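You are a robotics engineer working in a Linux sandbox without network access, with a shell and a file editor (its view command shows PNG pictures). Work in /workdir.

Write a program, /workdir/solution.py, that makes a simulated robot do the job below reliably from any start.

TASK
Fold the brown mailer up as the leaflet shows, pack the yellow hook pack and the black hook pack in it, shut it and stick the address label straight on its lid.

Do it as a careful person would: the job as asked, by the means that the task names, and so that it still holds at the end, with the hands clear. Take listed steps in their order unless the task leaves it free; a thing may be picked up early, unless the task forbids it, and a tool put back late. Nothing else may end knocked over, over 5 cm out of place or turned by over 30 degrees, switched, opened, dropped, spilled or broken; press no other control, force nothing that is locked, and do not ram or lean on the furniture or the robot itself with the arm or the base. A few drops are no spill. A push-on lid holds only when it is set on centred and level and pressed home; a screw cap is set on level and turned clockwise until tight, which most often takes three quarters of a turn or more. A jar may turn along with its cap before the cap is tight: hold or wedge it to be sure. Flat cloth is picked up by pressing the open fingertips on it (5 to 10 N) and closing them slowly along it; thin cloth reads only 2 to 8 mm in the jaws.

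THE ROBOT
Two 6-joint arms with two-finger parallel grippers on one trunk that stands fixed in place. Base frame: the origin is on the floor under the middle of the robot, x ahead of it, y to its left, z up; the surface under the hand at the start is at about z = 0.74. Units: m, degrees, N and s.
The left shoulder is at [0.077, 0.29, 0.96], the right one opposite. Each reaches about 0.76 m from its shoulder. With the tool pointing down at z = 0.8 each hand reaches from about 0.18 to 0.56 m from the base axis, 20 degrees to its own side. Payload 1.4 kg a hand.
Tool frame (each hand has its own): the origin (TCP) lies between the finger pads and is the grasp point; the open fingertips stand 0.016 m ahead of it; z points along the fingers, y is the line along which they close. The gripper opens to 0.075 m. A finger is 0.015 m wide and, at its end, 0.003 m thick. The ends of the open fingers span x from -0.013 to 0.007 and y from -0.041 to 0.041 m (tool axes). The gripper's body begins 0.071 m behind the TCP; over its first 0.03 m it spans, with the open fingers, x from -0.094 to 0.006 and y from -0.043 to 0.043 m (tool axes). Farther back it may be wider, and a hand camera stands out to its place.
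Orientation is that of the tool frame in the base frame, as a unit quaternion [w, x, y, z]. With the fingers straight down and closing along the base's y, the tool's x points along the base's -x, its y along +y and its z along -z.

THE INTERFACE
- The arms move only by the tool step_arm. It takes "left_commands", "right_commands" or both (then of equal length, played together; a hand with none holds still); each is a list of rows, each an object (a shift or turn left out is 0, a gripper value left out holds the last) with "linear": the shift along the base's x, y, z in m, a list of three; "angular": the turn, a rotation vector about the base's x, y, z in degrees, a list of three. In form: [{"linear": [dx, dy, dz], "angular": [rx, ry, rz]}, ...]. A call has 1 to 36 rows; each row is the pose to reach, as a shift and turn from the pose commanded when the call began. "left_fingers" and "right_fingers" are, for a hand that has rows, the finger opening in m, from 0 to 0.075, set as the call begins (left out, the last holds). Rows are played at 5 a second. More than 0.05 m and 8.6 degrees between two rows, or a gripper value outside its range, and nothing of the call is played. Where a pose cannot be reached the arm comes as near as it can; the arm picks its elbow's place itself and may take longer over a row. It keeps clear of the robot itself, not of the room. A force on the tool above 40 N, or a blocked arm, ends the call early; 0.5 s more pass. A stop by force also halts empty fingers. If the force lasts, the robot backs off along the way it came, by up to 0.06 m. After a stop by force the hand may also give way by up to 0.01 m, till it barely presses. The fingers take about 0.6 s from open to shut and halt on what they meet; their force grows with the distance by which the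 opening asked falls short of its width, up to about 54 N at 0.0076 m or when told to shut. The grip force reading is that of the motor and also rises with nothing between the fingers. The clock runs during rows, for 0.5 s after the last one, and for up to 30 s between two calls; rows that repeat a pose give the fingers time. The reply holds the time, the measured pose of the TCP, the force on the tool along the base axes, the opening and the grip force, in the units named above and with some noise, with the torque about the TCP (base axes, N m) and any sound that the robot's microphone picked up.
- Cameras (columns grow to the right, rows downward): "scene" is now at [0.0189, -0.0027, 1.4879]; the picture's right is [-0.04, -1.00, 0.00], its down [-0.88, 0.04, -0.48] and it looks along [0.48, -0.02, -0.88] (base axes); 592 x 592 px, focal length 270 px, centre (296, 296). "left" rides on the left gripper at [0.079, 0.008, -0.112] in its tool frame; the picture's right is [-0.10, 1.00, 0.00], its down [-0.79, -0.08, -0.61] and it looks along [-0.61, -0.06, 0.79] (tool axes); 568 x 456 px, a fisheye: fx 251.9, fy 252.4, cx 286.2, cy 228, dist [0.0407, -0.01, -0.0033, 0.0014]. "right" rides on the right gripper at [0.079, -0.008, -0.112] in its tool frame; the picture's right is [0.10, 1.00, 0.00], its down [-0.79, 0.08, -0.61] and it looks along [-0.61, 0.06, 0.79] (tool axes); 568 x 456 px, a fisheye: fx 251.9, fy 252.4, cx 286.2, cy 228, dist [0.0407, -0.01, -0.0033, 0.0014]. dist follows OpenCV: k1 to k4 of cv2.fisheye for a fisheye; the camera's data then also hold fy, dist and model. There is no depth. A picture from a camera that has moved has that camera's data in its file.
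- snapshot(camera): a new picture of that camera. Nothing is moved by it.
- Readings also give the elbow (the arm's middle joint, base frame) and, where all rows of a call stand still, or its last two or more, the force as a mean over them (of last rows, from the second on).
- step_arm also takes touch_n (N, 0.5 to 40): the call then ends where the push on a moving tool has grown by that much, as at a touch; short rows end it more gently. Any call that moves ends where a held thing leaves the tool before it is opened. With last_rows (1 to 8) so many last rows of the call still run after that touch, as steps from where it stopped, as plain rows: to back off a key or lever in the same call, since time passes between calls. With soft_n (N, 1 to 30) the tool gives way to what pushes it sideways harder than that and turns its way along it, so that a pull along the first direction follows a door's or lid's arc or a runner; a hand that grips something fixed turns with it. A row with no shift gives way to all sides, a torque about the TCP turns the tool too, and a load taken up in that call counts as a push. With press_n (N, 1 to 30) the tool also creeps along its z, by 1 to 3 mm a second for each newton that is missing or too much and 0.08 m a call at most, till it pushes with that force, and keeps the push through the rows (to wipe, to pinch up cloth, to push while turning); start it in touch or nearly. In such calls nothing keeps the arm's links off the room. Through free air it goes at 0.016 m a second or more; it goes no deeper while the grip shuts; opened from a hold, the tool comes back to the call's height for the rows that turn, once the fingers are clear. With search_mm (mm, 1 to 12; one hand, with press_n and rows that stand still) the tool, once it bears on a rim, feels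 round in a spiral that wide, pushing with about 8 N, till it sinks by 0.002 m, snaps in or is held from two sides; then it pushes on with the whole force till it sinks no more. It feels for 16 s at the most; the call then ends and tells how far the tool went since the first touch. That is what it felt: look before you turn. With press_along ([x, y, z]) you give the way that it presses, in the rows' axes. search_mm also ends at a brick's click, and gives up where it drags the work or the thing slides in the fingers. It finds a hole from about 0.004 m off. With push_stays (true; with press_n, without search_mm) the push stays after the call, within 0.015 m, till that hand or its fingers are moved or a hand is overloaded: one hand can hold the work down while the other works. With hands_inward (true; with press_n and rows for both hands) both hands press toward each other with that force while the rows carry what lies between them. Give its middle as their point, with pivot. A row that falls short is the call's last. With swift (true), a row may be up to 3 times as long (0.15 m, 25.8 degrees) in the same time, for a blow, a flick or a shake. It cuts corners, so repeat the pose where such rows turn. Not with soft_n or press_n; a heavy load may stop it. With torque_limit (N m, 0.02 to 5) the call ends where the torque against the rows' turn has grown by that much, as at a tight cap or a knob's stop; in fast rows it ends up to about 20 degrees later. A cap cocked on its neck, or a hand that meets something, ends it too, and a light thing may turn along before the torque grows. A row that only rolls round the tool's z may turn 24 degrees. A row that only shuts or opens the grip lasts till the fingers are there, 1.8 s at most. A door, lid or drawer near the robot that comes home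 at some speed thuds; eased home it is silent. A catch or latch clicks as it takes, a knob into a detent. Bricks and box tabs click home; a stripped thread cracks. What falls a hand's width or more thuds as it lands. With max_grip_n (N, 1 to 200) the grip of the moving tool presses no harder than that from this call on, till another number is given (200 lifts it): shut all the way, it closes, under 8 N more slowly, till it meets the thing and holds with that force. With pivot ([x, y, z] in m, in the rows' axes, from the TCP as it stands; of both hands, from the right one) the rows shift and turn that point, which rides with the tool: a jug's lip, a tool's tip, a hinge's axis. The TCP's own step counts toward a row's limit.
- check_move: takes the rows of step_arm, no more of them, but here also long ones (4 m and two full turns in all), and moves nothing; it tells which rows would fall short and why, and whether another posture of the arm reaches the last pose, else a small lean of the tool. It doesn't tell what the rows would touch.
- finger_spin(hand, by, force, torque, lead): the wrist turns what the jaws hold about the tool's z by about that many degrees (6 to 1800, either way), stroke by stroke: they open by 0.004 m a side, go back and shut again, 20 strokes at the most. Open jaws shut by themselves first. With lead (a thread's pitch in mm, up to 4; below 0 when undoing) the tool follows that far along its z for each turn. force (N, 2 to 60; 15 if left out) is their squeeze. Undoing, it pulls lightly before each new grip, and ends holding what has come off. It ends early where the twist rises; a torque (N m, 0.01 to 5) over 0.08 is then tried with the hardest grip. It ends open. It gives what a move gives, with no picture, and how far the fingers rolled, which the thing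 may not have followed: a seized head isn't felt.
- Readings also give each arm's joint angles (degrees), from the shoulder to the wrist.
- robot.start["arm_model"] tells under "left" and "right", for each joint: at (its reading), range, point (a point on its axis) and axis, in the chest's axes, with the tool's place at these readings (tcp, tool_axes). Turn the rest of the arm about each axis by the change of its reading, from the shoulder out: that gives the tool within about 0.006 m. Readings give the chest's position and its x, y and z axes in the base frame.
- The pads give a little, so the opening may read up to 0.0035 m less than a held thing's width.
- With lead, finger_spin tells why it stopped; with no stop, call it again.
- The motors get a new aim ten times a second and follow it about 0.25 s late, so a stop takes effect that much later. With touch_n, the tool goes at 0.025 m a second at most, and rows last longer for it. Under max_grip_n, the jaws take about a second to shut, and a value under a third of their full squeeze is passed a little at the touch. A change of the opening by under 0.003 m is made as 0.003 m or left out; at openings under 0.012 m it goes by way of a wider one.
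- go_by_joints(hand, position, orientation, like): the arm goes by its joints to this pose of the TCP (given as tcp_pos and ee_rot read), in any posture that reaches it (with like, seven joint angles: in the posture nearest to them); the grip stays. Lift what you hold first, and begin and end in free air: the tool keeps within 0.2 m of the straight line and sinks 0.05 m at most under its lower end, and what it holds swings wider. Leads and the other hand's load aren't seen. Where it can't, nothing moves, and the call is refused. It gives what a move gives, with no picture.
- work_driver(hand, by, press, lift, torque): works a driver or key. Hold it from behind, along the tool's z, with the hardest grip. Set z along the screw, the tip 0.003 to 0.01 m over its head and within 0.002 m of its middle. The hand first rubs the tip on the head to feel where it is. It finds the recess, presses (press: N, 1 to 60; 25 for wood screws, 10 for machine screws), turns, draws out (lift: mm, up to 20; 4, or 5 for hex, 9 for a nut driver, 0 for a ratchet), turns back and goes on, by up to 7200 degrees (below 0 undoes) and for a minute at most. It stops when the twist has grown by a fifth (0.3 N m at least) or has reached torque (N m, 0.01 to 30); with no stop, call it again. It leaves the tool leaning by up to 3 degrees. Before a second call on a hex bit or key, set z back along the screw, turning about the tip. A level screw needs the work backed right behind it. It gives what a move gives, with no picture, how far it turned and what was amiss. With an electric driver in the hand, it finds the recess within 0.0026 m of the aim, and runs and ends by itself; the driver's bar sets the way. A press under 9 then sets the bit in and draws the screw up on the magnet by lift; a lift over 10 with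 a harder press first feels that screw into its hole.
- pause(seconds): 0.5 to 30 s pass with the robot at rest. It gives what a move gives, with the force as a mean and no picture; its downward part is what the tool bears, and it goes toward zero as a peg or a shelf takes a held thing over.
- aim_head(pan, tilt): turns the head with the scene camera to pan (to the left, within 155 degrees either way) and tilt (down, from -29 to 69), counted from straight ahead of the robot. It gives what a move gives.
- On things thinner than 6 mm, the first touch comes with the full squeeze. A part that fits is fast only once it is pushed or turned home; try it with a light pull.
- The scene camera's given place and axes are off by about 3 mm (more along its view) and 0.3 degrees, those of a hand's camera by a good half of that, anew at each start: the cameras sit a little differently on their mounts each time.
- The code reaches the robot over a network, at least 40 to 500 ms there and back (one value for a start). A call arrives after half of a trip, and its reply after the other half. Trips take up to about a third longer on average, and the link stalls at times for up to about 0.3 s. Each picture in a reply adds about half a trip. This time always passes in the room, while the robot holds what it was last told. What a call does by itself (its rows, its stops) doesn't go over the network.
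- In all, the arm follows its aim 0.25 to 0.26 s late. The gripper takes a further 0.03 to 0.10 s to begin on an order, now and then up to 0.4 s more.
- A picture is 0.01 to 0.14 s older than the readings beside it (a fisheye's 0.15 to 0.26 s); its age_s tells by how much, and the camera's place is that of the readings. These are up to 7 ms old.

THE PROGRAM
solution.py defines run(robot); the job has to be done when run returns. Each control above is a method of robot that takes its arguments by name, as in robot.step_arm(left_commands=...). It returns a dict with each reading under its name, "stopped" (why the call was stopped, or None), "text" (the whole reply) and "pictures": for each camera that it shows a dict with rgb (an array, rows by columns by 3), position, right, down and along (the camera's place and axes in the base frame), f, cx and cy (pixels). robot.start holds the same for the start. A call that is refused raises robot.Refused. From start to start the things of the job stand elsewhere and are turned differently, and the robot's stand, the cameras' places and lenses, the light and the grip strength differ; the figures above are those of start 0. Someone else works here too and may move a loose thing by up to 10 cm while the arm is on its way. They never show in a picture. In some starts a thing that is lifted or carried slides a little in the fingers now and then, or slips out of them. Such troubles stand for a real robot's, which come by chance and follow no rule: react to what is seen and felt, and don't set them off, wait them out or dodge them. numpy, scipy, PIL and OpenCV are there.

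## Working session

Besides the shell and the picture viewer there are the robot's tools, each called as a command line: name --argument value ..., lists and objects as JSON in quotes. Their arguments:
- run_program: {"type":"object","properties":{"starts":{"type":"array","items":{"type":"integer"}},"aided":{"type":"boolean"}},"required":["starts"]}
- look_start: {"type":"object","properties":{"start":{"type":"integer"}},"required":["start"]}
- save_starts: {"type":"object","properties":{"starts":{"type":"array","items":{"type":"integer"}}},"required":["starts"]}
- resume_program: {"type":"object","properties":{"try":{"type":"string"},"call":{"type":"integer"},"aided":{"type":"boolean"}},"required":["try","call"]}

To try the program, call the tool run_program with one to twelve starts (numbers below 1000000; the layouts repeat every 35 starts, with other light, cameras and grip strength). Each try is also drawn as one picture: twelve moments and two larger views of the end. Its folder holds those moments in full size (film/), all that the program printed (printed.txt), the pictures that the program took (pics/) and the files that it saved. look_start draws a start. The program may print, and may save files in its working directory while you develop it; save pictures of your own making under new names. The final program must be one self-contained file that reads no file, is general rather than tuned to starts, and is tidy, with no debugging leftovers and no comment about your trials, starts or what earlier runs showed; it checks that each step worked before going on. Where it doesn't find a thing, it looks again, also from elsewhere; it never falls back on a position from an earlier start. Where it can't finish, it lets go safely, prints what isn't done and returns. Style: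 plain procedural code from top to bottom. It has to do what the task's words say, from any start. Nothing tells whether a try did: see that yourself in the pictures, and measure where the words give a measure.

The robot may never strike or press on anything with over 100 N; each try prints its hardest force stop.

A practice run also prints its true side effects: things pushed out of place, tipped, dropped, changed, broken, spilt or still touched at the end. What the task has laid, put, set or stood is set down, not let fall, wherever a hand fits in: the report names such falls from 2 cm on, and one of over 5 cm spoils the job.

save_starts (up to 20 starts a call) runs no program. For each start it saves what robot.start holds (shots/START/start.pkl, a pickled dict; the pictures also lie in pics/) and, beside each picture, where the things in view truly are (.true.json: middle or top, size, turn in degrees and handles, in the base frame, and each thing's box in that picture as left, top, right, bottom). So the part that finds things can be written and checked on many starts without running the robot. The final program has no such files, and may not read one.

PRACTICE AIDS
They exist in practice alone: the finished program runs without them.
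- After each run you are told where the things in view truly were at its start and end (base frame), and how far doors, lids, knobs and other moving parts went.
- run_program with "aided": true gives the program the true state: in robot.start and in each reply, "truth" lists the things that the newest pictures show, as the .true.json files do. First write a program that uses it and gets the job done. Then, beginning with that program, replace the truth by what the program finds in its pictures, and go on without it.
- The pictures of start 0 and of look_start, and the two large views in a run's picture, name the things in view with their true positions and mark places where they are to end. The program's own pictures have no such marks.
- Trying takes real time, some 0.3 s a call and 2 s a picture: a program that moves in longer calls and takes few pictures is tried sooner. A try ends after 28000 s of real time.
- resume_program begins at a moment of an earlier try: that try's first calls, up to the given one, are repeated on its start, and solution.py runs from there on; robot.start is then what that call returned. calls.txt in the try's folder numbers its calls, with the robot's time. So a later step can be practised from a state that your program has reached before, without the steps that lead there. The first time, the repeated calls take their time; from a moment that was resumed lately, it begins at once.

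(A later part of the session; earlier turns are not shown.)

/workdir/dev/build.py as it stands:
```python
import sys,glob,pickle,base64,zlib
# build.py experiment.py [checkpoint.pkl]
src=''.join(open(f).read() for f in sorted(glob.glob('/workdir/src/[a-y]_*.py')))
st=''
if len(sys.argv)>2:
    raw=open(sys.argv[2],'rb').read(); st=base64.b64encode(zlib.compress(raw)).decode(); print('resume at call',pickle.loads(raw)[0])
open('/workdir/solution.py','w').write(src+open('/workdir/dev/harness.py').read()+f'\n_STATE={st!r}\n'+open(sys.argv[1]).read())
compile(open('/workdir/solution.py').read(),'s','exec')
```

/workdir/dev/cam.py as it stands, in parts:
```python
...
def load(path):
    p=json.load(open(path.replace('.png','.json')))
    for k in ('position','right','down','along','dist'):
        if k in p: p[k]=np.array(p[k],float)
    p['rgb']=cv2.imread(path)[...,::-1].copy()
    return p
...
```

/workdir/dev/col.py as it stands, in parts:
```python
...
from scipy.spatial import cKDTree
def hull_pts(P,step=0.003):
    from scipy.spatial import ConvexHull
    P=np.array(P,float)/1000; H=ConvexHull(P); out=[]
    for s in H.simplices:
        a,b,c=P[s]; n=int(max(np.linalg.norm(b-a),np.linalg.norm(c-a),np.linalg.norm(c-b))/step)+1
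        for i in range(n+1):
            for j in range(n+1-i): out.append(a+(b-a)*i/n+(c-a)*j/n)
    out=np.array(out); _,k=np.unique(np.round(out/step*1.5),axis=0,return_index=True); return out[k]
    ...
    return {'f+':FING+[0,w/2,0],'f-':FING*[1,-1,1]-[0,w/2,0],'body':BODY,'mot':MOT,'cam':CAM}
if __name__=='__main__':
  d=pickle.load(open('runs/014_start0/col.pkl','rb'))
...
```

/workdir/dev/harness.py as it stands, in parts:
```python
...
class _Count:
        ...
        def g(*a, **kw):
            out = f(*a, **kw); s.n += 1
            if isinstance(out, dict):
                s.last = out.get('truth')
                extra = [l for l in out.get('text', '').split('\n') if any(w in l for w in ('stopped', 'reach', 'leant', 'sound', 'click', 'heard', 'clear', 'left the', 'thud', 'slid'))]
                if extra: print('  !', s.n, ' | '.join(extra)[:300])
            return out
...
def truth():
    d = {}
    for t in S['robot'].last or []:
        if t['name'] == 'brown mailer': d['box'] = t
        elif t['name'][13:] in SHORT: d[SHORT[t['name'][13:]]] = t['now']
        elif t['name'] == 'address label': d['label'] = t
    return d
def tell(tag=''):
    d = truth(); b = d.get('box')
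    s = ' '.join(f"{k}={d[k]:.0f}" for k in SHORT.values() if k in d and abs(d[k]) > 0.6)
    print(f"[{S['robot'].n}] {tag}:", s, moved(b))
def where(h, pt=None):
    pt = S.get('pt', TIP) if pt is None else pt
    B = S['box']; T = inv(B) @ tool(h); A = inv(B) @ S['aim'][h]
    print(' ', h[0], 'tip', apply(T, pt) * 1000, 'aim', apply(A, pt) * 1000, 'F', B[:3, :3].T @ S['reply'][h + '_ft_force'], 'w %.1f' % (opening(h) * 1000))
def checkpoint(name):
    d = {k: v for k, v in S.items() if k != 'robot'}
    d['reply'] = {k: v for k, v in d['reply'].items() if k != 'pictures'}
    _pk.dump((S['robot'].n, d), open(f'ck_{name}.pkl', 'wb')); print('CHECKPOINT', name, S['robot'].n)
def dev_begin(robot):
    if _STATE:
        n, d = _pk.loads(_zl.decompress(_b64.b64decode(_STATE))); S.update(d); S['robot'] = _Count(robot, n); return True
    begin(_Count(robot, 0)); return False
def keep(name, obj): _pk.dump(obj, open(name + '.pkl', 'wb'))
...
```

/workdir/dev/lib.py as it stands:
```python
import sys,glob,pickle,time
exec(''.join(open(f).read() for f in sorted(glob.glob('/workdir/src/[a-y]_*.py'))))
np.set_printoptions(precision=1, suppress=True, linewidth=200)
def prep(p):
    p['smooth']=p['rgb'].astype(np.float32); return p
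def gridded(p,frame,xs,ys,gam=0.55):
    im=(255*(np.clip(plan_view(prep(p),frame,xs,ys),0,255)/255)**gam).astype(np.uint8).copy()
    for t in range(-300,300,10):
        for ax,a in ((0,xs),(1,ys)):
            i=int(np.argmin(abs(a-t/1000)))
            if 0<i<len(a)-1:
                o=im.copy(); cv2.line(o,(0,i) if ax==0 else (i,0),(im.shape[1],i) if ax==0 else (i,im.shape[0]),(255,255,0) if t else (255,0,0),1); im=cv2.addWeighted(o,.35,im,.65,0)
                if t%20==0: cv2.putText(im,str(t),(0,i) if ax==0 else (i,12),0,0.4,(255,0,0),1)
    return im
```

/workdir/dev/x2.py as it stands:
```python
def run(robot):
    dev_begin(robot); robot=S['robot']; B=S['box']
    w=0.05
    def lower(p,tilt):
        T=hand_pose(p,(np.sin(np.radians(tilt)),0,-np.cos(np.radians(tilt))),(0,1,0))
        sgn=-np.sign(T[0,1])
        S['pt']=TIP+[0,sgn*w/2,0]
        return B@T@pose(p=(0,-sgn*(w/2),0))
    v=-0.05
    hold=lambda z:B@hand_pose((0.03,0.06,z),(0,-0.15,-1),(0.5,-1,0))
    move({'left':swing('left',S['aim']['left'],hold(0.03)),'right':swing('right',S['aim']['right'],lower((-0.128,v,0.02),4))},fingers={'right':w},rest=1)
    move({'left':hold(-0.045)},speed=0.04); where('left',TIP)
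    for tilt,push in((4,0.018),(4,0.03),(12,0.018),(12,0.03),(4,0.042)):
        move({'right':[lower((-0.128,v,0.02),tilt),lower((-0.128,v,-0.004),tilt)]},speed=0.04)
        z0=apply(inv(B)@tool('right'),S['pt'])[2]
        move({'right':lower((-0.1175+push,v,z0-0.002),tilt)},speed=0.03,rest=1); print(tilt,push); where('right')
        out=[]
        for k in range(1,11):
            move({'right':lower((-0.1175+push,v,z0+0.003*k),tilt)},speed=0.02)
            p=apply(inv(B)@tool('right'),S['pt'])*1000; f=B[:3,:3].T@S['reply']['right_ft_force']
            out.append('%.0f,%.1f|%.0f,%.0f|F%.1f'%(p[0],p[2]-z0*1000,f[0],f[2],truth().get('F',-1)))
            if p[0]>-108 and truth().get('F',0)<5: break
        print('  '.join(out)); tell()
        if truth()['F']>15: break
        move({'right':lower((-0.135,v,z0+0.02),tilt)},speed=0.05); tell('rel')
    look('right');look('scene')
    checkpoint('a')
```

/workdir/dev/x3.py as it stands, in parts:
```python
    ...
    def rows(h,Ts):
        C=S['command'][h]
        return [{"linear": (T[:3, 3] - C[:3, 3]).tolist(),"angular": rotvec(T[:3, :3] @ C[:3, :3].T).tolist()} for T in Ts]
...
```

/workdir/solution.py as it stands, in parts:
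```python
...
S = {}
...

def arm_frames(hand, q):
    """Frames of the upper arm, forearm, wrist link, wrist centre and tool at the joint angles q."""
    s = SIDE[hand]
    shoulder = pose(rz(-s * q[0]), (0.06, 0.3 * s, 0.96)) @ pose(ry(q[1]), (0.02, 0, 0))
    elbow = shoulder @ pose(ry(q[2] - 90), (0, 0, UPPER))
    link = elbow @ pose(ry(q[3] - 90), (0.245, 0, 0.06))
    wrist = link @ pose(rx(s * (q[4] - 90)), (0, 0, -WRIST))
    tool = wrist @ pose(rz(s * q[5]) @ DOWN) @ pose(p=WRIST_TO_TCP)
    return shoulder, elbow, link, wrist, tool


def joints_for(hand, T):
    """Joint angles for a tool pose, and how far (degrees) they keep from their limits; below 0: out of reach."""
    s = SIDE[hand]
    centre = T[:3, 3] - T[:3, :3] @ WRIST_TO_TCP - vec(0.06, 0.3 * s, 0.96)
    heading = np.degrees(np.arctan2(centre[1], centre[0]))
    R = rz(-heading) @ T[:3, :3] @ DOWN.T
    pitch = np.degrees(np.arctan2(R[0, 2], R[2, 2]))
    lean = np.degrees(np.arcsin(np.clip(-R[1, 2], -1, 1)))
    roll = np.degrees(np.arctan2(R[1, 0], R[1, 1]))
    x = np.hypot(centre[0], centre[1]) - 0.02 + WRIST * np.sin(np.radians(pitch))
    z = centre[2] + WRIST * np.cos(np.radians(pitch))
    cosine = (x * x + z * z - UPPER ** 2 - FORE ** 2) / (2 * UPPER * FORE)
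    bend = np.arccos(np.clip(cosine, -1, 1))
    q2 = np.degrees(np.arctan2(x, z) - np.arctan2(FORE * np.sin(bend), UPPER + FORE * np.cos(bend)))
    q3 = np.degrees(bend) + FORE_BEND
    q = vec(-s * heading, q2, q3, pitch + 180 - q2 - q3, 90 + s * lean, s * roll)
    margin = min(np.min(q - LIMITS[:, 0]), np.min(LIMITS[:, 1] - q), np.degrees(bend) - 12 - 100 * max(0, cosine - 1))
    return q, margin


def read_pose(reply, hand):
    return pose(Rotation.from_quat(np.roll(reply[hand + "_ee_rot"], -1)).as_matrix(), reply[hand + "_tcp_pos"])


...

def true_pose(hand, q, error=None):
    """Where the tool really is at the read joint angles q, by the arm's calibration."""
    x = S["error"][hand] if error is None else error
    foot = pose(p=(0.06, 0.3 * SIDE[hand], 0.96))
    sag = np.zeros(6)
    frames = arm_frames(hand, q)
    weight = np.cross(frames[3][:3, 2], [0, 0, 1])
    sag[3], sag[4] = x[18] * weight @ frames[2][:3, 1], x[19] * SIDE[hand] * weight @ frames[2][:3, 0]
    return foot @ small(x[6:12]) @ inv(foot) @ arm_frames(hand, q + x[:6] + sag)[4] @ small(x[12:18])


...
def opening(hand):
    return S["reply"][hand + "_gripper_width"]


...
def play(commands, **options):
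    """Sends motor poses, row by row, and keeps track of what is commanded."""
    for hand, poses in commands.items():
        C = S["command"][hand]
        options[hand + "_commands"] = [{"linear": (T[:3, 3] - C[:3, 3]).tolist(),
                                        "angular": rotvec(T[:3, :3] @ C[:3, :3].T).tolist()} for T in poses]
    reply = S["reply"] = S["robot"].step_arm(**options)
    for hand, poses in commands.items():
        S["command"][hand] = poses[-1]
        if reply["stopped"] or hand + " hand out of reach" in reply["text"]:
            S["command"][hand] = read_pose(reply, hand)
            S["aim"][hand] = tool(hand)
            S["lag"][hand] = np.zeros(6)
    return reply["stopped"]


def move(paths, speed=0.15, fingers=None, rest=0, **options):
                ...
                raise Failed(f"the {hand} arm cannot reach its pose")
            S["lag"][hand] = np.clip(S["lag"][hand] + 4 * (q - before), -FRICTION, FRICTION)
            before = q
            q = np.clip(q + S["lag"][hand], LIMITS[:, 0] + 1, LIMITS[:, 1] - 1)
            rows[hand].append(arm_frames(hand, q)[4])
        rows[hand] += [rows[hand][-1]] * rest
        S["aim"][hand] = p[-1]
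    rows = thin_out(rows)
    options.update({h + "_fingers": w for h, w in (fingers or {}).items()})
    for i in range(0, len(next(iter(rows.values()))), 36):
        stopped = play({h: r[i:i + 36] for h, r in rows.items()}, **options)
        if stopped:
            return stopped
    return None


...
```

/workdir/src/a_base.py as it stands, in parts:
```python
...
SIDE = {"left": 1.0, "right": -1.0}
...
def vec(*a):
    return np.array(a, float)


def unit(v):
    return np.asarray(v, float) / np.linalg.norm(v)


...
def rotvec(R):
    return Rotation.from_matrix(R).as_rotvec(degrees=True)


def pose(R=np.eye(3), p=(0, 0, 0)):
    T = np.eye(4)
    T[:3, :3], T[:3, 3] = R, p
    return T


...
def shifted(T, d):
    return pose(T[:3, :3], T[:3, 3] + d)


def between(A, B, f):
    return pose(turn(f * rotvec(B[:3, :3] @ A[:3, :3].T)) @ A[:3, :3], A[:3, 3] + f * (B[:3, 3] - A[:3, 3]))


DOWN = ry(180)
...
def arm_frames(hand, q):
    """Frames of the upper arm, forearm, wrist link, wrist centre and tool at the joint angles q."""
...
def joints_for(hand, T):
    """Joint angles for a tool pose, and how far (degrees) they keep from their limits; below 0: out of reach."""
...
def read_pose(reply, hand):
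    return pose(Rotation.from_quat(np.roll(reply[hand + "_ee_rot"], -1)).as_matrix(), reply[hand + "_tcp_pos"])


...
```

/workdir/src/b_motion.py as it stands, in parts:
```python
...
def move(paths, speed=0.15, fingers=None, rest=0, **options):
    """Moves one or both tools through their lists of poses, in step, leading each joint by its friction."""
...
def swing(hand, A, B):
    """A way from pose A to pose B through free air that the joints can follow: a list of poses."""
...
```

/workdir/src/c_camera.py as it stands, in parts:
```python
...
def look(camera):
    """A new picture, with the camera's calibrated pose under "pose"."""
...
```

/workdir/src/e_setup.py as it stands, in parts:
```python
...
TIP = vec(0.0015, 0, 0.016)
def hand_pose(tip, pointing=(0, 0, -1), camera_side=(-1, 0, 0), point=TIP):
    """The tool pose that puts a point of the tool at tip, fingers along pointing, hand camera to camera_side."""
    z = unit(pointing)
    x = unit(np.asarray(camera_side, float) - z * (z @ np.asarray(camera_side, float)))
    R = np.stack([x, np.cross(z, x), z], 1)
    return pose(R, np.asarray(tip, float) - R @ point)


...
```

resume_program --try "008_start0" --call 35 --aided true

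```text
start 0: the program crashed; ended at 71 s after 0 calls; force stops 0; side effects: none; picture: runs/017_start0/film.png
truly, at the start (base frame, m): brown mailer middle [0.391, 0.018, 0.741], turned -100.0 degrees; hook pack middle [0.32, 0.259, 0.749], turned -74.0 degrees; brown mailer inside top [0.395, 0.017, 0.743], turned -100.0 degrees; hook pack middle [0.467, 0.33, 0.749], turned 12.0 degrees; address label middle [0.5, -0.372, 0.815], turned -109.0 degrees; brown mailer right front ear middle [0.287, -0.075, 0.741], turned to -0.0 degrees (shut 90.0, open 0.0); brown mailer right outer wall middle [0.37, -0.099, 0.741], turned to -0.0 degrees (shut 90.0, open 0.0); brown mailer right wall top middle [0.364, -0.133, 0.741], turned to 0.0 degrees (shut 90.0, open 0.0); brown mailer right inner wall middle [0.358, -0.165, 0.741], turned to 0.0 degrees (shut 90.0, open 0.0); brown mailer front wall middle [0.306, 0.033, 0.741], turned to 0.0 degrees (shut 90.0, open 0.0); brown mailer right back ear middle [0.456, -0.106, 0.741], turned to 0.0 degrees (shut 90.0, open 0.0); brown mailer left front ear middle [0.327, 0.141, 0.741], turned to -0.0 degrees (shut 90.0, open 0.0); brown mailer back wall middle [0.477, 0.002, 0.741], turned to -0.0 degrees (shut 90.0, open 0.0); brown mailer left outer wall middle [0.413, 0.135, 0.741], turned to -0.0 degrees (shut 90.0, open 0.0); brown mailer left wall top middle [0.419, 0.168, 0.741], turned to 0.0 degrees (shut 90.0, open 0.0); brown mailer left inner wall middle [0.425, 0.201, 0.741], turned to 0.0 degrees (shut 90.0, open 0.0)
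truly, at the end (base frame, m): brown mailer middle [0.391, 0.018, 0.741], turned -100.0 degrees; hook pack middle [0.32, 0.259, 0.749], turned -74.0 degrees; brown mailer inside top [0.395, 0.017, 0.743], turned -100.0 degrees; hook pack middle [0.467, 0.33, 0.749], turned 12.0 degrees; address label middle [0.5, -0.372, 0.815], turned -109.0 degrees; door lever middle [0.089, 0.464, 1.021], turned to -0.0 degrees (shut 0.0, open 40.0); brown mailer right inner wall middle [0.358, -0.165, 0.741], turned to 0.0 degrees (shut 90.0, open 0.0); brown mailer left inner wall middle [0.425, 0.201, 0.741], turned to 0.0 degrees (shut 90.0, open 0.0); brown mailer left front ear middle [0.327, 0.141, 0.741], turned to -0.0 degrees (shut 90.0, open 0.0); brown mailer right wall top middle [0.364, -0.133, 0.741], turned to 0.0 degrees (shut 90.0, open 0.0); brown mailer left wall top middle [0.419, 0.168, 0.741], turned to 0.0 degrees (shut 90.0, open 0.0); label feeder middle [0.538, -0.385, 0.777], turned -109.0 degrees; brown mailer left outer wall middle [0.413, 0.135, 0.741], turned to -0.0 degrees (shut 90.0, open 0.0); brown mailer right outer wall middle [0.37, -0.099, 0.741], turned to -0.0 degrees (shut 90.0, open 0.0); brown mailer right front ear middle [0.287, -0.075, 0.741], turned to -0.0 degrees (shut 90.0, open 0.0); brown mailer right back ear middle [0.456, -0.106, 0.741], turned to 0.0 degrees (shut 90.0, open 0.0)
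truly, parts that move: brown mailer right front ear turns from 90 (shut) to 0 (open) degrees: -0 at the start, -0 to -0 on the way, -0 at the end; brown mailer right outer wall turns from 90 (shut) to 0 (open) degrees: -0 at the start, -0 to -0 on the way, -0 at the end; brown mailer right wall top turns from 90 (shut) to 0 (open) degrees: 0 at the start, 0 to 0 on the way, 0 at the end; brown mailer right inner wall turns from 90 (shut) to 0 (open) degrees: 0 at the start, 0 to 0 on the way, 0 at the end; brown mailer front wall turns from 90 (shut) to 0 (open) degrees: 0 at the start, 0 to 0 on the way, 0 at the end; brown mailer right back ear turns from 90 (shut) to 0 (open) degrees: 0 at the start, 0 to 0 on the way, 0 at the end; brown mailer left front ear turns from 90 (shut) to 0 (open) degrees: -0 at the start, -0 to -0 on the way, -0 at the end; brown mailer back wall turns from 90 (shut) to 0 (open) degrees: -0 at the start, -0 to -0 on the way, -0 at the end
Traceback (most recent call last):
  File "solution.py", line 516, in run
    move({'left':swing('left',S['aim']['left'],hold(0.03)),'right':swing('right',S['aim']['right'],lower((-0.128,v,0.02),4))},fingers={'right':w},rest=1)
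    ~~~~^^^^^^^^^^^^^^^^^^^^^^^^^^^^^^^^^^^^^^^^^^^^^^^^^^^^^^^^^^^^^^^^^^^^^^^^^^^^^^^^^^^^^^^^^^^^^^^^^^^^^^^^^^^^^^^^^^^^^^^^^^^^^^^^^^^^^^^^^^^^^^^^^
  File "solution.py", line 201, in move
    raise Failed(f"the {hand} arm cannot reach its pose")
<run_path>.Failed: the left arm cannot reach its pose
```

```bash
cd /workdir; cat > dev/dry.py <<'E'
# dry run of solution.py on an ideal robot: reach, wrist distance, hand-hand and hand-table clearance
import runpy,sys,numpy as np,io,contextlib,os
from scipy.spatial import cKDTree
from scipy.spatial.transform import Rotation
G=runpy.run_path('/workdir/solution.py'); G=G['run'].__globals__; S=G['S']
C={'__name__':'x'}; exec(open('/workdir/dev/col.py').read().replace('step=0.003','step=0.006'),C)
import functools
parts=functools.lru_cache(None)(lambda h,w:np.vstack(list(C['parts'](h,w).values())))
class Any(dict):
    def __missing__(s,k): return 90.
class R:
    Refused=Exception; start={}; n=0
    def step_arm(s,**k):
        rep=dict(S['reply']); rep.update(stopped=None,text='',truth=[]); rows={}
        for h in('left','right'):
            if h+'_fingers' in k: rep[h+'_gripper_width']=k[h+'_fingers']
            Cm=S['command'][h]
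            rows[h]=[G['pose'](G['turn'](r['angular'])@Cm[:3,:3],Cm[:3,3]+r['linear']) for r in k.get(h+'_commands',[])]
            if rows[h]:
                q=G['joints_for'](h,rows[h][-1])[0]-S['lag'][h]; T=G['arm_frames'](h,q)[4]
                rep[h+'_tcp_pos']=T[:3,3]; rep[h+'_ee_rot']=np.roll(Rotation.from_matrix(T[:3,:3]).as_quat(),1)
        n=max(map(len,rows.values())); worst=[999]*4; mar={}
        for i in sorted(set(list(range(0,n,2))+[n-1])):
            fr={};P={}
            for h in rows:
                q,m=G['joints_for'](h,rows[h][i] if rows[h] else S['command'][h]); fr[h]=G['arm_frames'](h,q)
                if m<mar.get(h,(99,))[0]: mar[h]=(round(m),np.round(q))
                P[h]=G['apply'](G['true_pose'](h,q),parts(h,round(float(rep[h+'_gripper_width']),2)))
            d=[np.linalg.norm(fr['left'][j][:3,3]-fr['right'][j][:3,3])*1000 for j in(3,2)]
            d+=[cKDTree(P['left']).query(P['right'],distance_upper_bound=.05)[0].min()*1000]
            worst[:3]=np.minimum(worst[:3],d)
        bad=[f'{h} margin {m}' for h,m in mar.items() if m[0]<2]+[f'wrists {worst[0]:.0f} links {worst[1]:.0f}']*int(worst[0]<165 or worst[1]<200)+[f'hands {worst[2]:.0f}']*int(worst[2]<12)
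        if bad:
            import traceback
            st=[f for f in traceback.extract_stack() if f.filename.endswith('solution.py') and f.name not in('play','move','g')]
            msg=f'{st[-1].name}: {st[-1].line[:60]} -> '+'; '.join(bad)
            if st[-1].lineno!=getattr(s,'ln',0): sys.stderr.write(msg+'\n')
            s.ln=st[-1].lineno
        return rep
    def pause(s,**k): return dict(S['reply'])
G['look']=lambda c:None; G['truth']=lambda:Any(box=None); G['checkpoint']=lambda n:None; G['DRY']=True
os.chdir('/tmp')
with contextlib.redirect_stdout(io.StringIO()): G['run'](R())
print('dry ok')
E
sed -i 's/hand_pose((0.03,0.06,z),(0,-0.15,-1),(0.5,-1,0))/hand_pose((0.035,0.075,z),(0,-0.3,-1),(-1,0.2,0))/; s/-np.cos(np.radians(tilt))),(0,1,0))/-np.cos(np.radians(tilt))),(0,-1,0))/; s/v=-0.05/v=-0.065/' dev/x2.py
python3 dev/build.py dev/x2.py runs/008_start0/ck_cal.pkl; python3 dev/dry.py
```

```text
resume at call 35
dry okrun: move({'right':lower((-0.1175+push,v,z0-0.002),tilt)},speed=0 -> wrists 191 links 185
run: move({'right':lower((-0.1175+push,v,z0+0.003*k),tilt)},speed -> wrists 192 links 189
```

resume_program --try "008_start0" --call 35 --aided true

```text
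start 0: the program ran to its end; ended at 115 s after 26 calls; force stops 0; side effects: sample box is still touched; picture: runs/018_start0/film.png
truly, at the start (base frame, m): brown mailer middle [0.391, 0.018, 0.741], turned -100.0 degrees; hook pack middle [0.32, 0.259, 0.749], turned -74.0 degrees; brown mailer inside top [0.395, 0.017, 0.743], turned -100.0 degrees; hook pack middle [0.467, 0.33, 0.749], turned 12.0 degrees; address label middle [0.5, -0.372, 0.815], turned -109.0 degrees; brown mailer right front ear middle [0.287, -0.075, 0.741], turned to -0.0 degrees (shut 90.0, open 0.0); brown mailer right outer wall middle [0.37, -0.099, 0.741], turned to -0.0 degrees (shut 90.0, open 0.0); brown mailer right wall top middle [0.364, -0.133, 0.741], turned to 0.0 degrees (shut 90.0, open 0.0); brown mailer right inner wall middle [0.358, -0.165, 0.741], turned to 0.0 degrees (shut 90.0, open 0.0); brown mailer front wall middle [0.306, 0.033, 0.741], turned to 0.0 degrees (shut 90.0, open 0.0); brown mailer right back ear middle [0.456, -0.106, 0.741], turned to 0.0 degrees (shut 90.0, open 0.0); brown mailer left front ear middle [0.327, 0.141, 0.741], turned to -0.0 degrees (shut 90.0, open 0.0); brown mailer back wall middle [0.477, 0.002, 0.741], turned to -0.0 degrees (shut 90.0, open 0.0); brown mailer left outer wall middle [0.413, 0.135, 0.741], turned to -0.0 degrees (shut 90.0, open 0.0); brown mailer left wall top middle [0.419, 0.168, 0.741], turned to 0.0 degrees (shut 90.0, open 0.0); brown mailer left inner wall middle [0.425, 0.201, 0.741], turned to 0.0 degrees (shut 90.0, open 0.0)
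truly, at the end (base frame, m): brown mailer middle [0.405, 0.008, 0.741], turned -92.0 degrees; hook pack middle [0.32, 0.259, 0.749], turned -74.0 degrees; brown mailer inside top [0.409, 0.008, 0.743], turned -92.0 degrees; hook pack middle [0.467, 0.33, 0.749], turned 12.0 degrees; address label middle [0.5, -0.372, 0.815], turned -109.0 degrees; brown mailer left outer wall middle [0.408, 0.127, 0.742], turned to 0.0 degrees (shut 90.0, open 0.0); brown mailer left back ear middle [0.494, 0.115, 0.742], turned to 0.0 degrees (shut 90.0, open 0.0); brown mailer front wall middle [0.318, 0.01, 0.742], turned to 0.8 degrees (shut 90.0, open 0.0); brown mailer left wall top middle [0.41, 0.161, 0.742], turned to -0.0 degrees (shut 90.0, open 0.0); brown mailer right front ear middle [0.316, -0.099, 0.742], turned to 0.0 degrees (shut 90.0, open 0.0); brown mailer back wall middle [0.492, 0.005, 0.741], turned to 0.0 degrees (shut 90.0, open 0.0); brown mailer left inner wall middle [0.411, 0.194, 0.742], turned to -0.0 degrees (shut 90.0, open 0.0); brown mailer left front ear middle [0.323, 0.12, 0.742], turned to 0.0 degrees (shut 90.0, open 0.0); brown mailer left lid wing middle [0.581, 0.102, 0.742], turned to 0.0 degrees (shut 90.0, open 0.0); brown mailer right outer wall middle [0.401, -0.111, 0.742], turned to 0.0 degrees (shut 90.0, open 0.0); brown mailer lid middle [0.577, 0.002, 0.742], turned to 0.0 degrees (shut 90.0, open 0.0)
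truly, parts that move: brown mailer right front ear turns from 90 (shut) to 0 (open) degrees: -0 at the start, -0 to -0 on the way, 0 at the end; brown mailer right outer wall turns from 90 (shut) to 0 (open) degrees: -0 at the start, -0 to -0 on the way, 0 at the end; brown mailer right wall top turns from 90 (shut) to 0 (open) degrees: 0 at the start, 0 to 0 on the way, 0 at the end; brown mailer right inner wall turns from 90 (shut) to 0 (open) degrees: 0 at the start, 0 to 0 on the way, 0 at the end; brown mailer front wall turns from 90 (shut) to 0 (open) degrees: 0 at the start, 0 to 1.2 on the way, 0.8 at the end; brown mailer right back ear turns from 90 (shut) to 0 (open) degrees: 0 at the start, 0 to 0 on the way, 0 at the end; brown mailer left front ear turns from 90 (shut) to 0 (open) degrees: -0 at the start, -0 to -0 on the way, 0 at the end; brown mailer back wall turns from 90 (shut) to 0 (open) degrees: -0 at the start, -0 to -0 on the way, 0 at the end
  l tip [33.6 72.9 -5.7] aim [ 35.  75. -45.] F [-5.2  4.8 19.1] w 0.0
4 0.018
  r tip [-111.5  -69.1    4. ] aim [-99.5 -65.    1.3] F [-5.5 -4.1  3.6] w 50.5
-110,2.8|-1,-1|F0.7  -109,3.2|-2,-2|F1.2  -105,8.5|-2,-2|F1.2
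[42] : F=1 | box [0.394, 0.015, 0.741] -8.0 t0
[43] rel: F=1 
4 0.03
  r tip [-103.2  -69.7    5. ] aim [-87.5 -65.    1.2] F [-3.1 -1.9  1.2] w 50.5
-98,3.2|-1,-1|F0.0
[46] :  | box [0.401, 0.01, 0.741] -4.0 t0
[47] rel:  
12 0.018
  r tip [-116.1  -65.2    4.2] aim [-99.5 -65.    1.9] F [-3.3 -0.5  3.1] w 50.5
-103,2.4|-0,-2|F0.0
[50] :  
[51] rel:  
12 0.03
  r tip [-97.9 -67.1   4. ] aim [-87.5 -65.    1.7] F [-3.  -2.9  3. ] w 50.5
-97,1.0|-1,-1|F0.1
[54] :  | box [0.402, 0.009, 0.741] -3.0 t0
[55] rel:  
4 0.042
  r tip [-92.6 -68.1   5.2] aim [-75.5 -65.    1. ] F [-5.9 -2.3  3. ] w 50.5
-93,3.0|-3,-1|F0.8
[58] : F=1 | box [0.405, 0.008, 0.741] -2.0 t0
[59] rel: F=1 
CHECKPOINT a 61
```

```bash
cd /workdir; cat > dev/x2.py <<'E'
def run(robot):
    dev_begin(robot); robot=S['robot']; B=S['box']
    w=0.05
    def lower(p,tilt=6,side=0.0):
        T=hand_pose(p,(np.sin(np.radians(tilt)),side,-np.cos(np.radians(tilt))),(0,-1,0))
        sgn=-np.sign(T[0,1])
        S['pt']=TIP+[0,sgn*w/2,0]
        return B@T@pose(p=(0,-sgn*(w/2),0))
    v=-0.025
    arc=lambda a,r,off=0,dz=0,side=0:lower((-0.0565-r*np.cos(np.radians(a))-off*np.sin(np.radians(a)),v,dz+0.0015+r*np.sin(np.radians(a))-off*np.cos(np.radians(a))),side=side)
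    hold=lambda z:B@hand_pose((0.045,0.0,z),(-0.35,-0.45,-1),(-0.3,1,0))
    move({'left':swing('left',S['aim']['left'],hold(0.03)),'right':swing('right',S['aim']['right'],lower((-0.128,v,0.02)))},fingers={'right':w},rest=1)
    move({'left':hold(-0.04)},speed=0.04); where('left',TIP)
    for push in (0.03,0.04):
        move({'right':[lower((-0.128,v,0.02)),lower((-0.128,v,-0.002))]},speed=0.04)
        move({'right':arc(0,0.061-push,0,0)},speed=0.03,rest=1); where('right'); tell('push')
        move({'right':[lower((-0.0565-0.061*np.cos(np.radians(a))+push*(1-a/80),v,0.002+0.061*np.sin(np.radians(a)))) for a in (15,30)]},speed=0.08); where('right'); tell('up')
        look('right')
        if truth()['F']>15: break
        move({'right':lower((-0.135,v,0.02))},speed=0.05); tell('rel')
    else: return
    move({'right':[arc(50,0.04,side=0.1),arc(70,0.04,side=0.3)]},speed=0.04); where('right'); tell('70')
    for top in (75,90,105,120,135,150):
        move({'right':[arc(b,0.04,0.0015,side=0.5) for b in list(range(70,top,10))+[top]]},speed=0.05,rest=1); where('right'); tell(top)
        move({'right':[arc(b,0.04,0.0015,side=0.5) for b in range(top,10,-10)]},speed=0.07,rest=1); tell('  rel')
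        if top in (90,135): robot.pause(seconds=10); tell('  10s')
    robot.pause(seconds=20); tell('  20s');look('right')
    checkpoint('a')
E
python3 dev/build.py dev/x2.py runs/008_start0/ck_cal.pkl; python3 dev/dry.py
```

```text
resume at call 35
dry okrun: move({'left':swing('left',S['aim']['left'],hold(0.03)),'righ -> wrists 183 links 184
run: move({'right':arc(0,0.061-push,0,0)},speed=0.03,rest=1); whe -> wrists 178 links 180
run: move({'right':[lower((-0.0565-0.061*np.cos(np.radians(a))+pu -> wrists 187 links 190
run: move({'right':[arc(50,0.04,side=0.1),arc(70,0.04,side=0.3)]} -> wrists 189 links 196
run: move({'right':[arc(b,0.04,0.0015,side=0.5) for b in list(ran -> wrists 171 links 196
run: move({'right':[arc(b,0.04,0.0015,side=0.5) for b in range(to -> wrists 171 links 196
```

resume_program --try "008_start0" --call 35 --aided true

```text
start 0: the program ran to its end; ended at 88 s after 12 calls; force stops 0; side effects: none; picture: runs/019_start0/film.png
truly, at the start (base frame, m): brown mailer middle [0.391, 0.018, 0.741], turned -100.0 degrees; hook pack middle [0.32, 0.259, 0.749], turned -74.0 degrees; brown mailer inside top [0.395, 0.017, 0.743], turned -100.0 degrees; hook pack middle [0.467, 0.33, 0.749], turned 12.0 degrees; address label middle [0.5, -0.372, 0.815], turned -109.0 degrees; brown mailer right front ear middle [0.287, -0.075, 0.741], turned to -0.0 degrees (shut 90.0, open 0.0); brown mailer right outer wall middle [0.37, -0.099, 0.741], turned to -0.0 degrees (shut 90.0, open 0.0); brown mailer right wall top middle [0.364, -0.133, 0.741], turned to 0.0 degrees (shut 90.0, open 0.0); brown mailer right inner wall middle [0.358, -0.165, 0.741], turned to 0.0 degrees (shut 90.0, open 0.0); brown mailer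 front wall middle [0.306, 0.033, 0.741], turned to 0.0 degrees (shut 90.0, open 0.0); brown mailer right back ear middle [0.456, -0.106, 0.741], turned to 0.0 degrees (shut 90.0, open 0.0); brown mailer left front ear middle [0.327, 0.141, 0.741], turned to -0.0 degrees (shut 90.0, open 0.0); brown mailer back wall middle [0.477, 0.002, 0.741], turned to -0.0 degrees (shut 90.0, open 0.0); brown mailer left outer wall middle [0.413, 0.135, 0.741], turned to -0.0 degrees (shut 90.0, open 0.0); brown mailer left wall top middle [0.419, 0.168, 0.741], turned to 0.0 degrees (shut 90.0, open 0.0); brown mailer left inner wall middle [0.425, 0.201, 0.741], turned to 0.0 degrees (shut 90.0, open 0.0)
truly, at the end (base frame, m): brown mailer middle [0.424, 0.013, 0.742], turned -100.0 degrees; hook pack middle [0.32, 0.259, 0.749], turned -74.0 degrees; brown mailer inside top [0.427, 0.012, 0.743], turned -100.0 degrees; hook pack middle [0.467, 0.33, 0.749], turned 12.0 degrees; address label middle [0.5, -0.372, 0.815], turned -109.0 degrees; brown mailer front wall middle [0.338, 0.028, 0.742], turned to -0.0 degrees (shut 90.0, open 0.0); brown mailer right front ear middle [0.32, -0.081, 0.742], turned to 0.0 degrees (shut 90.0, open 0.0); brown mailer back wall middle [0.509, -0.003, 0.742], turned to -0.0 degrees (shut 90.0, open 0.0); brown mailer left outer wall middle [0.444, 0.13, 0.742], turned to -0.0 degrees (shut 90.0, open 0.0); brown mailer left back ear middle [0.527, 0.106, 0.742], turned to 0.0 degrees (shut 90.0, open 0.0); brown mailer right outer wall middle [0.403, -0.105, 0.742], turned to -0.0 degrees (shut 90.0, open 0.0); brown mailer left front ear middle [0.358, 0.136, 0.742], turned to 0.0 degrees (shut 90.0, open 0.0); brown mailer left wall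 top middle [0.45, 0.163, 0.742], turned to -0.0 degrees (shut 90.0, open 0.0); brown mailer right back ear middle [0.489, -0.111, 0.742], turned to 0.0 degrees (shut 90.0, open 0.0); brown mailer right wall top middle [0.397, -0.138, 0.742], turned to -0.0 degrees (shut 90.0, open 0.0); brown mailer lid middle [0.593, -0.018, 0.742], turned to 0.1 degrees (shut 90.0, open 0.0)
truly, parts that move: brown mailer right front ear turns from 90 (shut) to 0 (open) degrees: -0 at the start, -0 to -0 on the way, 0 at the end; brown mailer right outer wall turns from 90 (shut) to 0 (open) degrees: -0 at the start, -0 to -0 on the way, -0 at the end; brown mailer right wall top turns from 90 (shut) to 0 (open) degrees: 0 at the start, 0 to 0 on the way, -0 at the end; brown mailer right inner wall turns from 90 (shut) to 0 (open) degrees: 0 at the start, 0 to 0 on the way, 0 at the end; brown mailer front wall turns from 90 (shut) to 0 (open) degrees: 0 at the start, 0 to 0 on the way, -0 at the end; brown mailer right back ear turns from 90 (shut) to 0 (open) degrees: 0 at the start, 0 to 0 on the way, 0 at the end; brown mailer left front ear turns from 90 (shut) to 0 (open) degrees: -0 at the start, -0 to -0 on the way, 0 at the end; brown mailer back wall turns from 90 (shut) to 0 (open) degrees: -0 at the start, -0 to 0.2 on the way, -0 at the end
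  ! 36 the left forearm leant on something, up to 9 N
  ! 37 left hand out of reach, approached as far as the arm can: row 1 (row 1: the arm would meet the other arm; short by 0.01 m and 0.0 degrees) | the left forearm leant on something, up to 5 N
  l tip [47.4  3.6 35.5] aim [47.4  3.6 35.5] F [-9.7  4.3  1.3] w 0.0
  ! 38 the right forearm leant on something, up to 5 N
  ! 39 the right forearm leant on something, up to 10 N
  r tip [-116.7  -26.8    4.1] aim [-87.5 -25.    1.5] F [-10.3  -4.    5.8] w 50.5
[39] push:  | box [0.395, 0.017, 0.742] -10.0 t0
  ! 40 right hand out of reach, approached as far as the arm can: row 2 (row 2: the arm would meet the other arm; short by 0.004 m and 0.0 degrees) | the right forearm leant on something, up to 8 N
  r tip [-111.   -28.6    5.5] aim [-111.   -28.6    5.5] F [-5.1 -3.1 -3.5] w 50.5
[40] up:  | box [0.397, 0.016, 0.742] -10.0 t0
  ! 42 right hand out of reach, approached as far as the arm can: row 1 (row 1: the arm would meet the other arm; short by 0.011 m and 2.0 degrees) | the right forearm leant on something, up to 8 N
[42] rel:  | box [0.399, 0.016, 0.742] -10.0 t0
  ! 43 right hand out of reach, approached as far as the arm can: row 1 (row 1: the arm would meet the other arm; short by 0.01 m and 1.0 degrees) | the right forearm leant on something, up to 8 N
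  ! 44 the right forearm leant on something, up to 9 N
  r tip [-81.5 -26.4   6.2] aim [-77.5 -25.    1.5] F [-5.5 -5.4 -0.2] w 50.8
[44] push:  | box [0.424, 0.013, 0.742] -10.0 t0
  ! 45 right hand out of reach, approached as far as the arm can: row 2 (row 2: the arm would meet the other arm; short by 0.004 m and 0.0 degrees) | the right forearm leant on something, up to 6 N
  r tip [-79.9 -30.3   8.7] aim [-79.9 -30.3   8.7] F [-1.8  0.1 -4. ] w 50.5
[45] up:  
  ! 47 right hand out of reach, approached as far as the arm can: row 1 (row 1: the arm would meet the other arm; short by 0.012 m and 1.0 degrees) | the right forearm leant on something, up to 5 N
[47] rel:
```

```bash
cd /workdir; cat > dev/x3.py <<'E'
def run(robot):
    dev_begin(robot); robot=S['robot']; B=S['box']
    rng=np.random.default_rng(1); data=[]
    def rows(h,Ts):
        C=S['command'][h]
        return [{"linear": (T[:3, 3] - C[:3, 3]).tolist(),"angular": rotvec(T[:3, :3] @ C[:3, :3].T).tolist()} for T in Ts]
    def rand(h,p):
        s=SIDE[h]
        while True:
            a=rng.uniform(-60,140)
            T=hand_pose(p,(np.tan(rng.uniform(-.6,.9)),-s*np.tan(rng.uniform(-0.3,0.9)),-1),(-np.cos(np.radians(a)),s*np.sin(np.radians(a)),0))
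            if joints_for(h,T)[1]>5: return T
    move({'right':pose(DOWN,(0.3,-0.4,0.99))},speed=0.2)
    for k in range(36):
        c=vec(rng.uniform(.35,.45),rng.uniform(0,0.1),0.88)
        L=rand('left',c)
        move({'left':swing('left',S['aim']['left'],L)},speed=0.25,rest=1)
        n=0
        for i in range(300):
            end=c+rng.uniform([-0.15,-0.02,-0.08],[0.15,0.12,0.08])
            R=rand('right',end); d=unit([rng.uniform(-.5,.5),-1,0])
            dist=lambda T:min(np.linalg.norm(arm_frames('right',joints_for('right',T)[0])[j][:3,3]-arm_frames('left',joints_for('left',L)[0])[j][:3,3]) for j in(2,3))
            t0=next((t for t in np.arange(0,0.3,0.02) if dist(shifted(R,d*t))>0.22),None)
            if not t0: continue
            Ts=[shifted(R,d*t) for t in np.linspace(t0,t0-0.16,33)]
            if dist(Ts[-1])>0.15 or min(joints_for('right',T)[1] for T in Ts[::4])<2: continue
            pre=[between(S['command']['right'],Ts[0],f) for f in (0.33,0.66)]
            r=robot._r.check_move(right_commands=rows('right',pre+Ts))
            data.append((read_pose(S['reply'],'left'),np.array(Ts),r['text'])); n+=1
            if n>=25: break
    keep('col',data); print(len(data))
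E
python3 dev/build.py dev/x3.py runs/008_start0/ck_cal.pkl
```

```text
resume at call 35
```

resume_program --try "008_start0" --call 35 --aided false

```text
start 0: the program ran to its end; ended at 399 s after 937 calls; force stops 0; side effects: none; picture: runs/020_start0/film.png
truly, at the start (base frame, m): brown mailer middle [0.391, 0.018, 0.741], turned -100.0 degrees; hook pack middle [0.32, 0.259, 0.749], turned -74.0 degrees; brown mailer inside top [0.395, 0.017, 0.743], turned -100.0 degrees; hook pack middle [0.467, 0.33, 0.749], turned 12.0 degrees; address label middle [0.5, -0.372, 0.815], turned -109.0 degrees; brown mailer right front ear middle [0.287, -0.075, 0.741], turned to -0.0 degrees (shut 90.0, open 0.0); brown mailer right outer wall middle [0.37, -0.099, 0.741], turned to -0.0 degrees (shut 90.0, open 0.0); brown mailer right wall top middle [0.364, -0.133, 0.741], turned to 0.0 degrees (shut 90.0, open 0.0); brown mailer right inner wall middle [0.358, -0.165, 0.741], turned to 0.0 degrees (shut 90.0, open 0.0); brown mailer front wall middle [0.306, 0.033, 0.741], turned to 0.0 degrees (shut 90.0, open 0.0); brown mailer right back ear middle [0.456, -0.106, 0.741], turned to 0.0 degrees (shut 90.0, open 0.0); brown mailer left front ear middle [0.327, 0.141, 0.741], turned to -0.0 degrees (shut 90.0, open 0.0); brown mailer back wall middle [0.477, 0.002, 0.741], turned to -0.0 degrees (shut 90.0, open 0.0); brown mailer left outer wall middle [0.413, 0.135, 0.741], turned to -0.0 degrees (shut 90.0, open 0.0); brown mailer left wall top middle [0.419, 0.168, 0.741], turned to 0.0 degrees (shut 90.0, open 0.0); brown mailer left inner wall middle [0.425, 0.201, 0.741], turned to 0.0 degrees (shut 90.0, open 0.0)
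truly, at the end (base frame, m): brown mailer middle [0.391, 0.018, 0.741], turned -100.0 degrees; hook pack middle [0.32, 0.259, 0.749], turned -74.0 degrees; brown mailer inside top [0.395, 0.017, 0.743], turned -100.0 degrees; hook pack middle [0.467, 0.33, 0.749], turned 12.0 degrees; address label middle [0.5, -0.372, 0.815], turned -109.0 degrees; brown mailer front wall middle [0.306, 0.033, 0.741], turned to 0.0 degrees (shut 90.0, open 0.0); brown mailer back wall middle [0.477, 0.002, 0.741], turned to -0.0 degrees (shut 90.0, open 0.0); brown mailer left outer wall middle [0.413, 0.135, 0.741], turned to -0.0 degrees (shut 90.0, open 0.0); brown mailer right outer wall middle [0.37, -0.099, 0.741], turned to -0.0 degrees (shut 90.0, open 0.0); brown mailer left front ear middle [0.327, 0.141, 0.741], turned to -0.0 degrees (shut 90.0, open 0.0); brown mailer right front ear middle [0.287, -0.075, 0.741], turned to -0.0 degrees (shut 90.0, open 0.0); brown mailer left back ear middle [0.495, 0.11, 0.741], turned to 0.0 degrees (shut 90.0, open 0.0); brown mailer left wall top middle [0.419, 0.168, 0.741], turned to 0.0 degrees (shut 90.0, open 0.0); brown mailer right back ear middle [0.456, -0.106, 0.741], turned to 0.0 degrees (shut 90.0, open 0.0); brown mailer right wall top middle [0.364, -0.133, 0.741], turned to 0.0 degrees (shut 90.0, open 0.0); brown mailer lid middle [0.561, -0.013, 0.741], turned to -0.0 degrees (shut 90.0, open 0.0)
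truly, parts that move: brown mailer right front ear turns from 90 (shut) to 0 (open) degrees: -0 at the start, -0 to -0 on the way, -0 at the end; brown mailer right outer wall turns from 90 (shut) to 0 (open) degrees: -0 at the start, -0 to -0 on the way, -0 at the end; brown mailer right wall top turns from 90 (shut) to 0 (open) degrees: 0 at the start, 0 to 0 on the way, 0 at the end; brown mailer right inner wall turns from 90 (shut) to 0 (open) degrees: 0 at the start, 0 to 0 on the way, 0 at the end; brown mailer front wall turns from 90 (shut) to 0 (open) degrees: 0 at the start, 0 to 0 on the way, 0 at the end; brown mailer right back ear turns from 90 (shut) to 0 (open) degrees: 0 at the start, 0 to 0 on the way, 0 at the end; brown mailer left front ear turns from 90 (shut) to 0 (open) degrees: -0 at the start, -0 to -0 on the way, -0 at the end; brown mailer back wall turns from 90 (shut) to 0 (open) degrees: -0 at the start, -0 to -0 on the way, -0 at the end
900
```

```bash
cd /workdir; cat > dev/col2.py <<'E'
exec(open('/workdir/dev/lib.py').read())
import re
from scipy.optimize import minimize
d=pickle.load(open('runs/020_start0/col.pkl','rb'))+[(x[1],x[4],x[5]) for x in pickle.load(open('runs/014_start0/col.pkl','rb'))]
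F=lambda h,T:np.array(arm_frames(h,joints_for(h,T)[0]))
A=[];Bq=[]
for Lr,Ts,txt in d:
    m=re.search(r'\(row (\d+): the arm would meet the other arm; short by ([\d.]+)',txt)
    if m:
        i=int(m.group(1))-3
        if i<2: continue
        A.append(F('left',Lr));Bq.append(F('right',between(Ts[i-1],Ts[i],0.5)))
A,Bq=np.array(A),np.array(Bq); print(len(A))
fr=np.array([1,1,1,2,2,2,3,3,4,4])
x0=np.array([[245,0,60,50],[190,0,60,40],[130,0,30,40],[0,0,-30,50],[-40,0,-70,50],[40,0,-70,50],[0,0,0,50],[0,0,-30,50],[-44,0,-120,40],[-44,0,-85,30]],float)
def f(x,ret=False):
    x=x.reshape(-1,4); c=x[:,:3]; cr=c*[1,-1,1]
    P=np.einsum('nkij,kj->nki',A[:,fr,:3,:3],c)+A[:,fr,:3,3]*1000
    Q=np.einsum('nkij,kj->nki',Bq[:,fr,:3,:3],cr if MIR else c)+Bq[:,fr,:3,3]*1000
    D=P[:,:,None]-Q[:,None]; n=np.linalg.norm(D,axis=-1); g=n-x[:,3,None]-x[None,:,3]
    gm=g.min((1,2)); w=np.exp(-(g-gm[:,None,None])/TAU); w/=w.sum((1,2),keepdims=True)
    if ret: return gm,w.sum((0,1))+w.sum((0,2))
    L=np.sum(np.log1p((gm/4)**2)); dl=(2*gm/(16+gm**2))[:,None,None]*w
    U=D/n[...,None]*dl[...,None]
    G=np.zeros_like(x); G[:,:3]=np.einsum('nkij,nki->kj',A[:,fr,:3,:3],U.sum(2))-np.einsum('nkij,nki->kj',Bq[:,fr,:3,:3],U.sum(1))*([1,-1,1] if MIR else 1)
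    G[:,3]=-dl.sum((0,1))-dl.sum((0,2)); return L,G
for MIR in(0,1):
  x=x0.copy(); m=0*x; v=0*x
  for it in range(1500):
    TAU=6*(1-it/1500)+0.3; L,G=f(x); m=.9*m+.1*G; v=.99*v+.01*G*G; x-=0.5*(1-it/1600)*m/(np.sqrt(v)+1e-6)
  gm,w=f(x,True); print(MIR,L,np.percentile(gm,[0,2,10,50,90,98,100])); print(np.c_[fr,x,w].round().astype(int).tolist())
E
timeout 500 python3 dev/col2.py
```

```text
924Traceback (most recent call last):
  File "/workdir/dev/col2.py", line 30, in <module>
    TAU=6*(1-it/1500)+0.3; L,G=f(x); m=.9*m+.1*G; v=.99*v+.01*G*G; x-=0.5*(1-it/1600)*m/(np.sqrt(v)+1e-6)
                               ~^^^
  File "/workdir/dev/col2.py", line 18, in f
    P=np.einsum('nkij,kj->nki',A[:,fr,:3,:3],c)+A[:,fr,:3,3]*1000
      ~~~~~~~~~~~~~~~~~~~~~~~~~~~~~~~~~~~~~~~~~^~~~~~~~~~~~~~~~~~
ValueError: operands could not be broadcast together with shapes (924,10,3) (10,924,3) 
```

```bash
cd /workdir; sed -i 's/A\[:,fr,:3,3\]/A[:,fr][...,:3,3]/; s/Bq\[:,fr,:3,3\]/Bq[:,fr][...,:3,3]/' dev/col2.py; timeout 500 python3 dev/col2.py
```

```text
924
0 809.2041813197523 [-25.8 -12.   -5.2   0.3  11.2  28.7  76.6]
[[1, 268, 21, 68, 28, 62], [1, 257, 0, 46, 44, 69], [1, 152, -1, 62, 39, 25], [2, 5, 1, 3, 51, 122], [2, -49, 6, -82, 27, 43], [2, 68, 1, -76, 34, 774], [3, 34, -41, 26, -10, 8], [3, 3, 1, -9, 33, 166], [4, -2, -20, -61, 17, 169], [4, -82, -19, -69, 18, 410]]
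1 883.8826321508748 [-45.2 -18.5  -7.5   0.1  10.3  20.1  33.8]
[[1, 244, 14, 60, 66, 163], [1, 185, 15, 61, 56, 24], [1, 117, 45, 74, 84, 10], [2, 5, -18, -26, 30, 93], [2, -34, -22, -89, 11, 54], [2, 64, -3, -78, 33, 739], [3, 13, -38, 16, 6, 54], [3, 4, -28, -26, 6, 90], [4, 49, -34, -102, 14, 136], [4, -79, -11, -66, 21, 486]]
```

```bash
cd /workdir; python3 - <<'E'
s=open('dev/col2.py').read()
import re
s=re.sub(r"fr=np.array\(.*\nx0=.*\n","""x0=np.array([[1,245,25,60,35],[1,245,-25,60,35],[1,190,0,60,35],[1,130,0,55,35],[2,0,0,0,40],[2,30,0,-35,35],[2,68,12,-86,25],[2,68,-12,-86,25],[2,68,12,-62,25],[2,68,-12,-62,25],[2,30,0,-74,33],[3,0,0,0,33],[3,-20,0,0,25],[4,-44,0,-125,32],[4,-85,30,-80,14],[4,-85,-30,-80,14],[4,-5,30,-80,14],[4,-5,-30,-80,14],[4,-44,0,-85,20],[4,79,0,-112,20],[4,-80,0,-80,14]],float); fr=x0[:,0].astype(int); x0=x0[:,1:]
""",s).replace("for MIR in(0,1)","for MIR in(0,)").replace("1500","900").replace("1600","950").replace("TAU=6*","TAU=4*")
s+="pickle.dump((fr,x),open('dev/spheres.pkl','wb'))\n"
open('dev/col2.py','w').write(s)
E
timeout 550 python3 dev/col2.py
```

```text
924
0 347.3095237851626 [-12.8  -6.4  -3.4   0.    4.    9.3  25. ]
[[1, 242, 9, 66, 40, 50], [1, 252, -4, 60, 44, 20], [1, 217, -3, 59, 45, 25], [1, 134, 2, 63, 37, 16], [2, 0, 1, -17, 45, 145], [2, 7, 0, -65, 31, 51], [2, 84, 16, -82, 14, 189], [2, 78, -6, -89, 19, 284], [2, 67, 1, -48, 30, 125], [2, 93, -32, -75, 0, 80], [2, 58, 0, -73, 30, 133], [3, 10, 0, -14, 27, 88], [3, -15, 5, -13, 25, 53], [4, -39, -11, -144, 19, 49], [4, -89, 29, -61, 8, 124], [4, -93, -17, -54, 5, 96], [4, 5, 38, -67, 2, 18], [4, -9, -36, -67, 8, 72], [4, -83, -35, -74, 9, 151], [4, 87, 0, -124, 10, 52], [4, -93, 11, -115, 4, 27]]
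```

```bash
cd /workdir; python3 - <<'E'
s=open('dev/dry.py').read()
s=s.replace("d=[np.linalg.norm(fr['left'][j][:3,3]-fr['right'][j][:3,3])*1000 for j in(3,2)]","Q={h:np.array([G['apply'](fr[h][k],c[:3]/1000)*1000 for k,c in zip(FR,X)]) for h in fr}\n            d=[(np.linalg.norm(Q['left'][:,None]-Q['right'][None],axis=-1)-X[:,3,None]-X[None,:,3]).min(),999]")
s=s.replace("[f'wrists {worst[0]:.0f} links {worst[1]:.0f}']*int(worst[0]<165 or worst[1]<200)","[f'arms {worst[0]:.0f}']*int(worst[0]<15)")
s=s.replace("import functools","import functools,pickle\nFR,X=pickle.load(open('/workdir/dev/spheres.pkl','rb'))")
open('dev/dry.py','w').write(s)
E
python3 dev/build.py dev/x2.py runs/008_start0/ck_cal.pkl; python3 dev/dry.py; sed -i 's/(-0.35,-0.45,-1),(-0.3,1,0)/(0.1,-0.9,-1),(-0.3,1,0)/' dev/x2.py;python3 dev/build.py dev/x2.py runs/008_start0/ck_cal.pkl; python3 dev/dry.py
```

```text
resume at call 35
dry ok
resume at call 35
dry okrun: move({'right':[lower((-0.0565-0.061*np.cos(np.radians(a))+pu -> arms 7
run: move({'right':[arc(50,0.04,side=0.1),arc(70,0.04,side=0.3)]} -> arms -10
run: move({'right':[arc(b,0.04,0.0015,side=0.5) for b in list(ran -> arms 4
run: move({'right':[arc(b,0.04,0.0015,side=0.5) for b in range(to -> arms 12
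run: move({'right':[arc(b,0.04,0.0015,side=0.5) for b in list(ran -> arms -3
run: move({'right':[arc(b,0.04,0.0015,side=0.5) for b in range(to -> arms 6
run: move({'right':[arc(b,0.04,0.0015,side=0.5) for b in list(ran -> arms -11
run: move({'right':[arc(b,0.04,0.0015,side=0.5) for b in range(to -> arms 4
run: move({'right':[arc(b,0.04,0.0015,side=0.5) for b in list(ran -> arms -17
run: move({'right':[arc(b,0.04,0.0015,side=0.5) for b in range(to -> arms -4
run: move({'left':swing('left',S['aim']['left'],hold(0.03)),'righ -> arms 11
run: move({'left':hold(-0.04)},speed=0.04); where('left',TIP) -> arms -2
run: move({'right':[lower((-0.128,v,0.02)),lower((-0.128,v,-0.002 -> arms 3
run: move({'right':arc(0,0.061-push,0,0)},speed=0.03,rest=1); whe -> arms -42
run: move({'right':[lower((-0.0565-0.061*np.cos(np.radians(a))+pu -> arms -41
run: move({'right':[arc(50,0.04,side=0.1),arc(70,0.04,side=0.3)]} -> arms -42
run: move({'right':[arc(b,0.04,0.0015,side=0.5) for b in list(ran -> hands 7
run: move({'right':[arc(b,0.04,0.0015,side=0.5) for b in range(to -> hands 3
```

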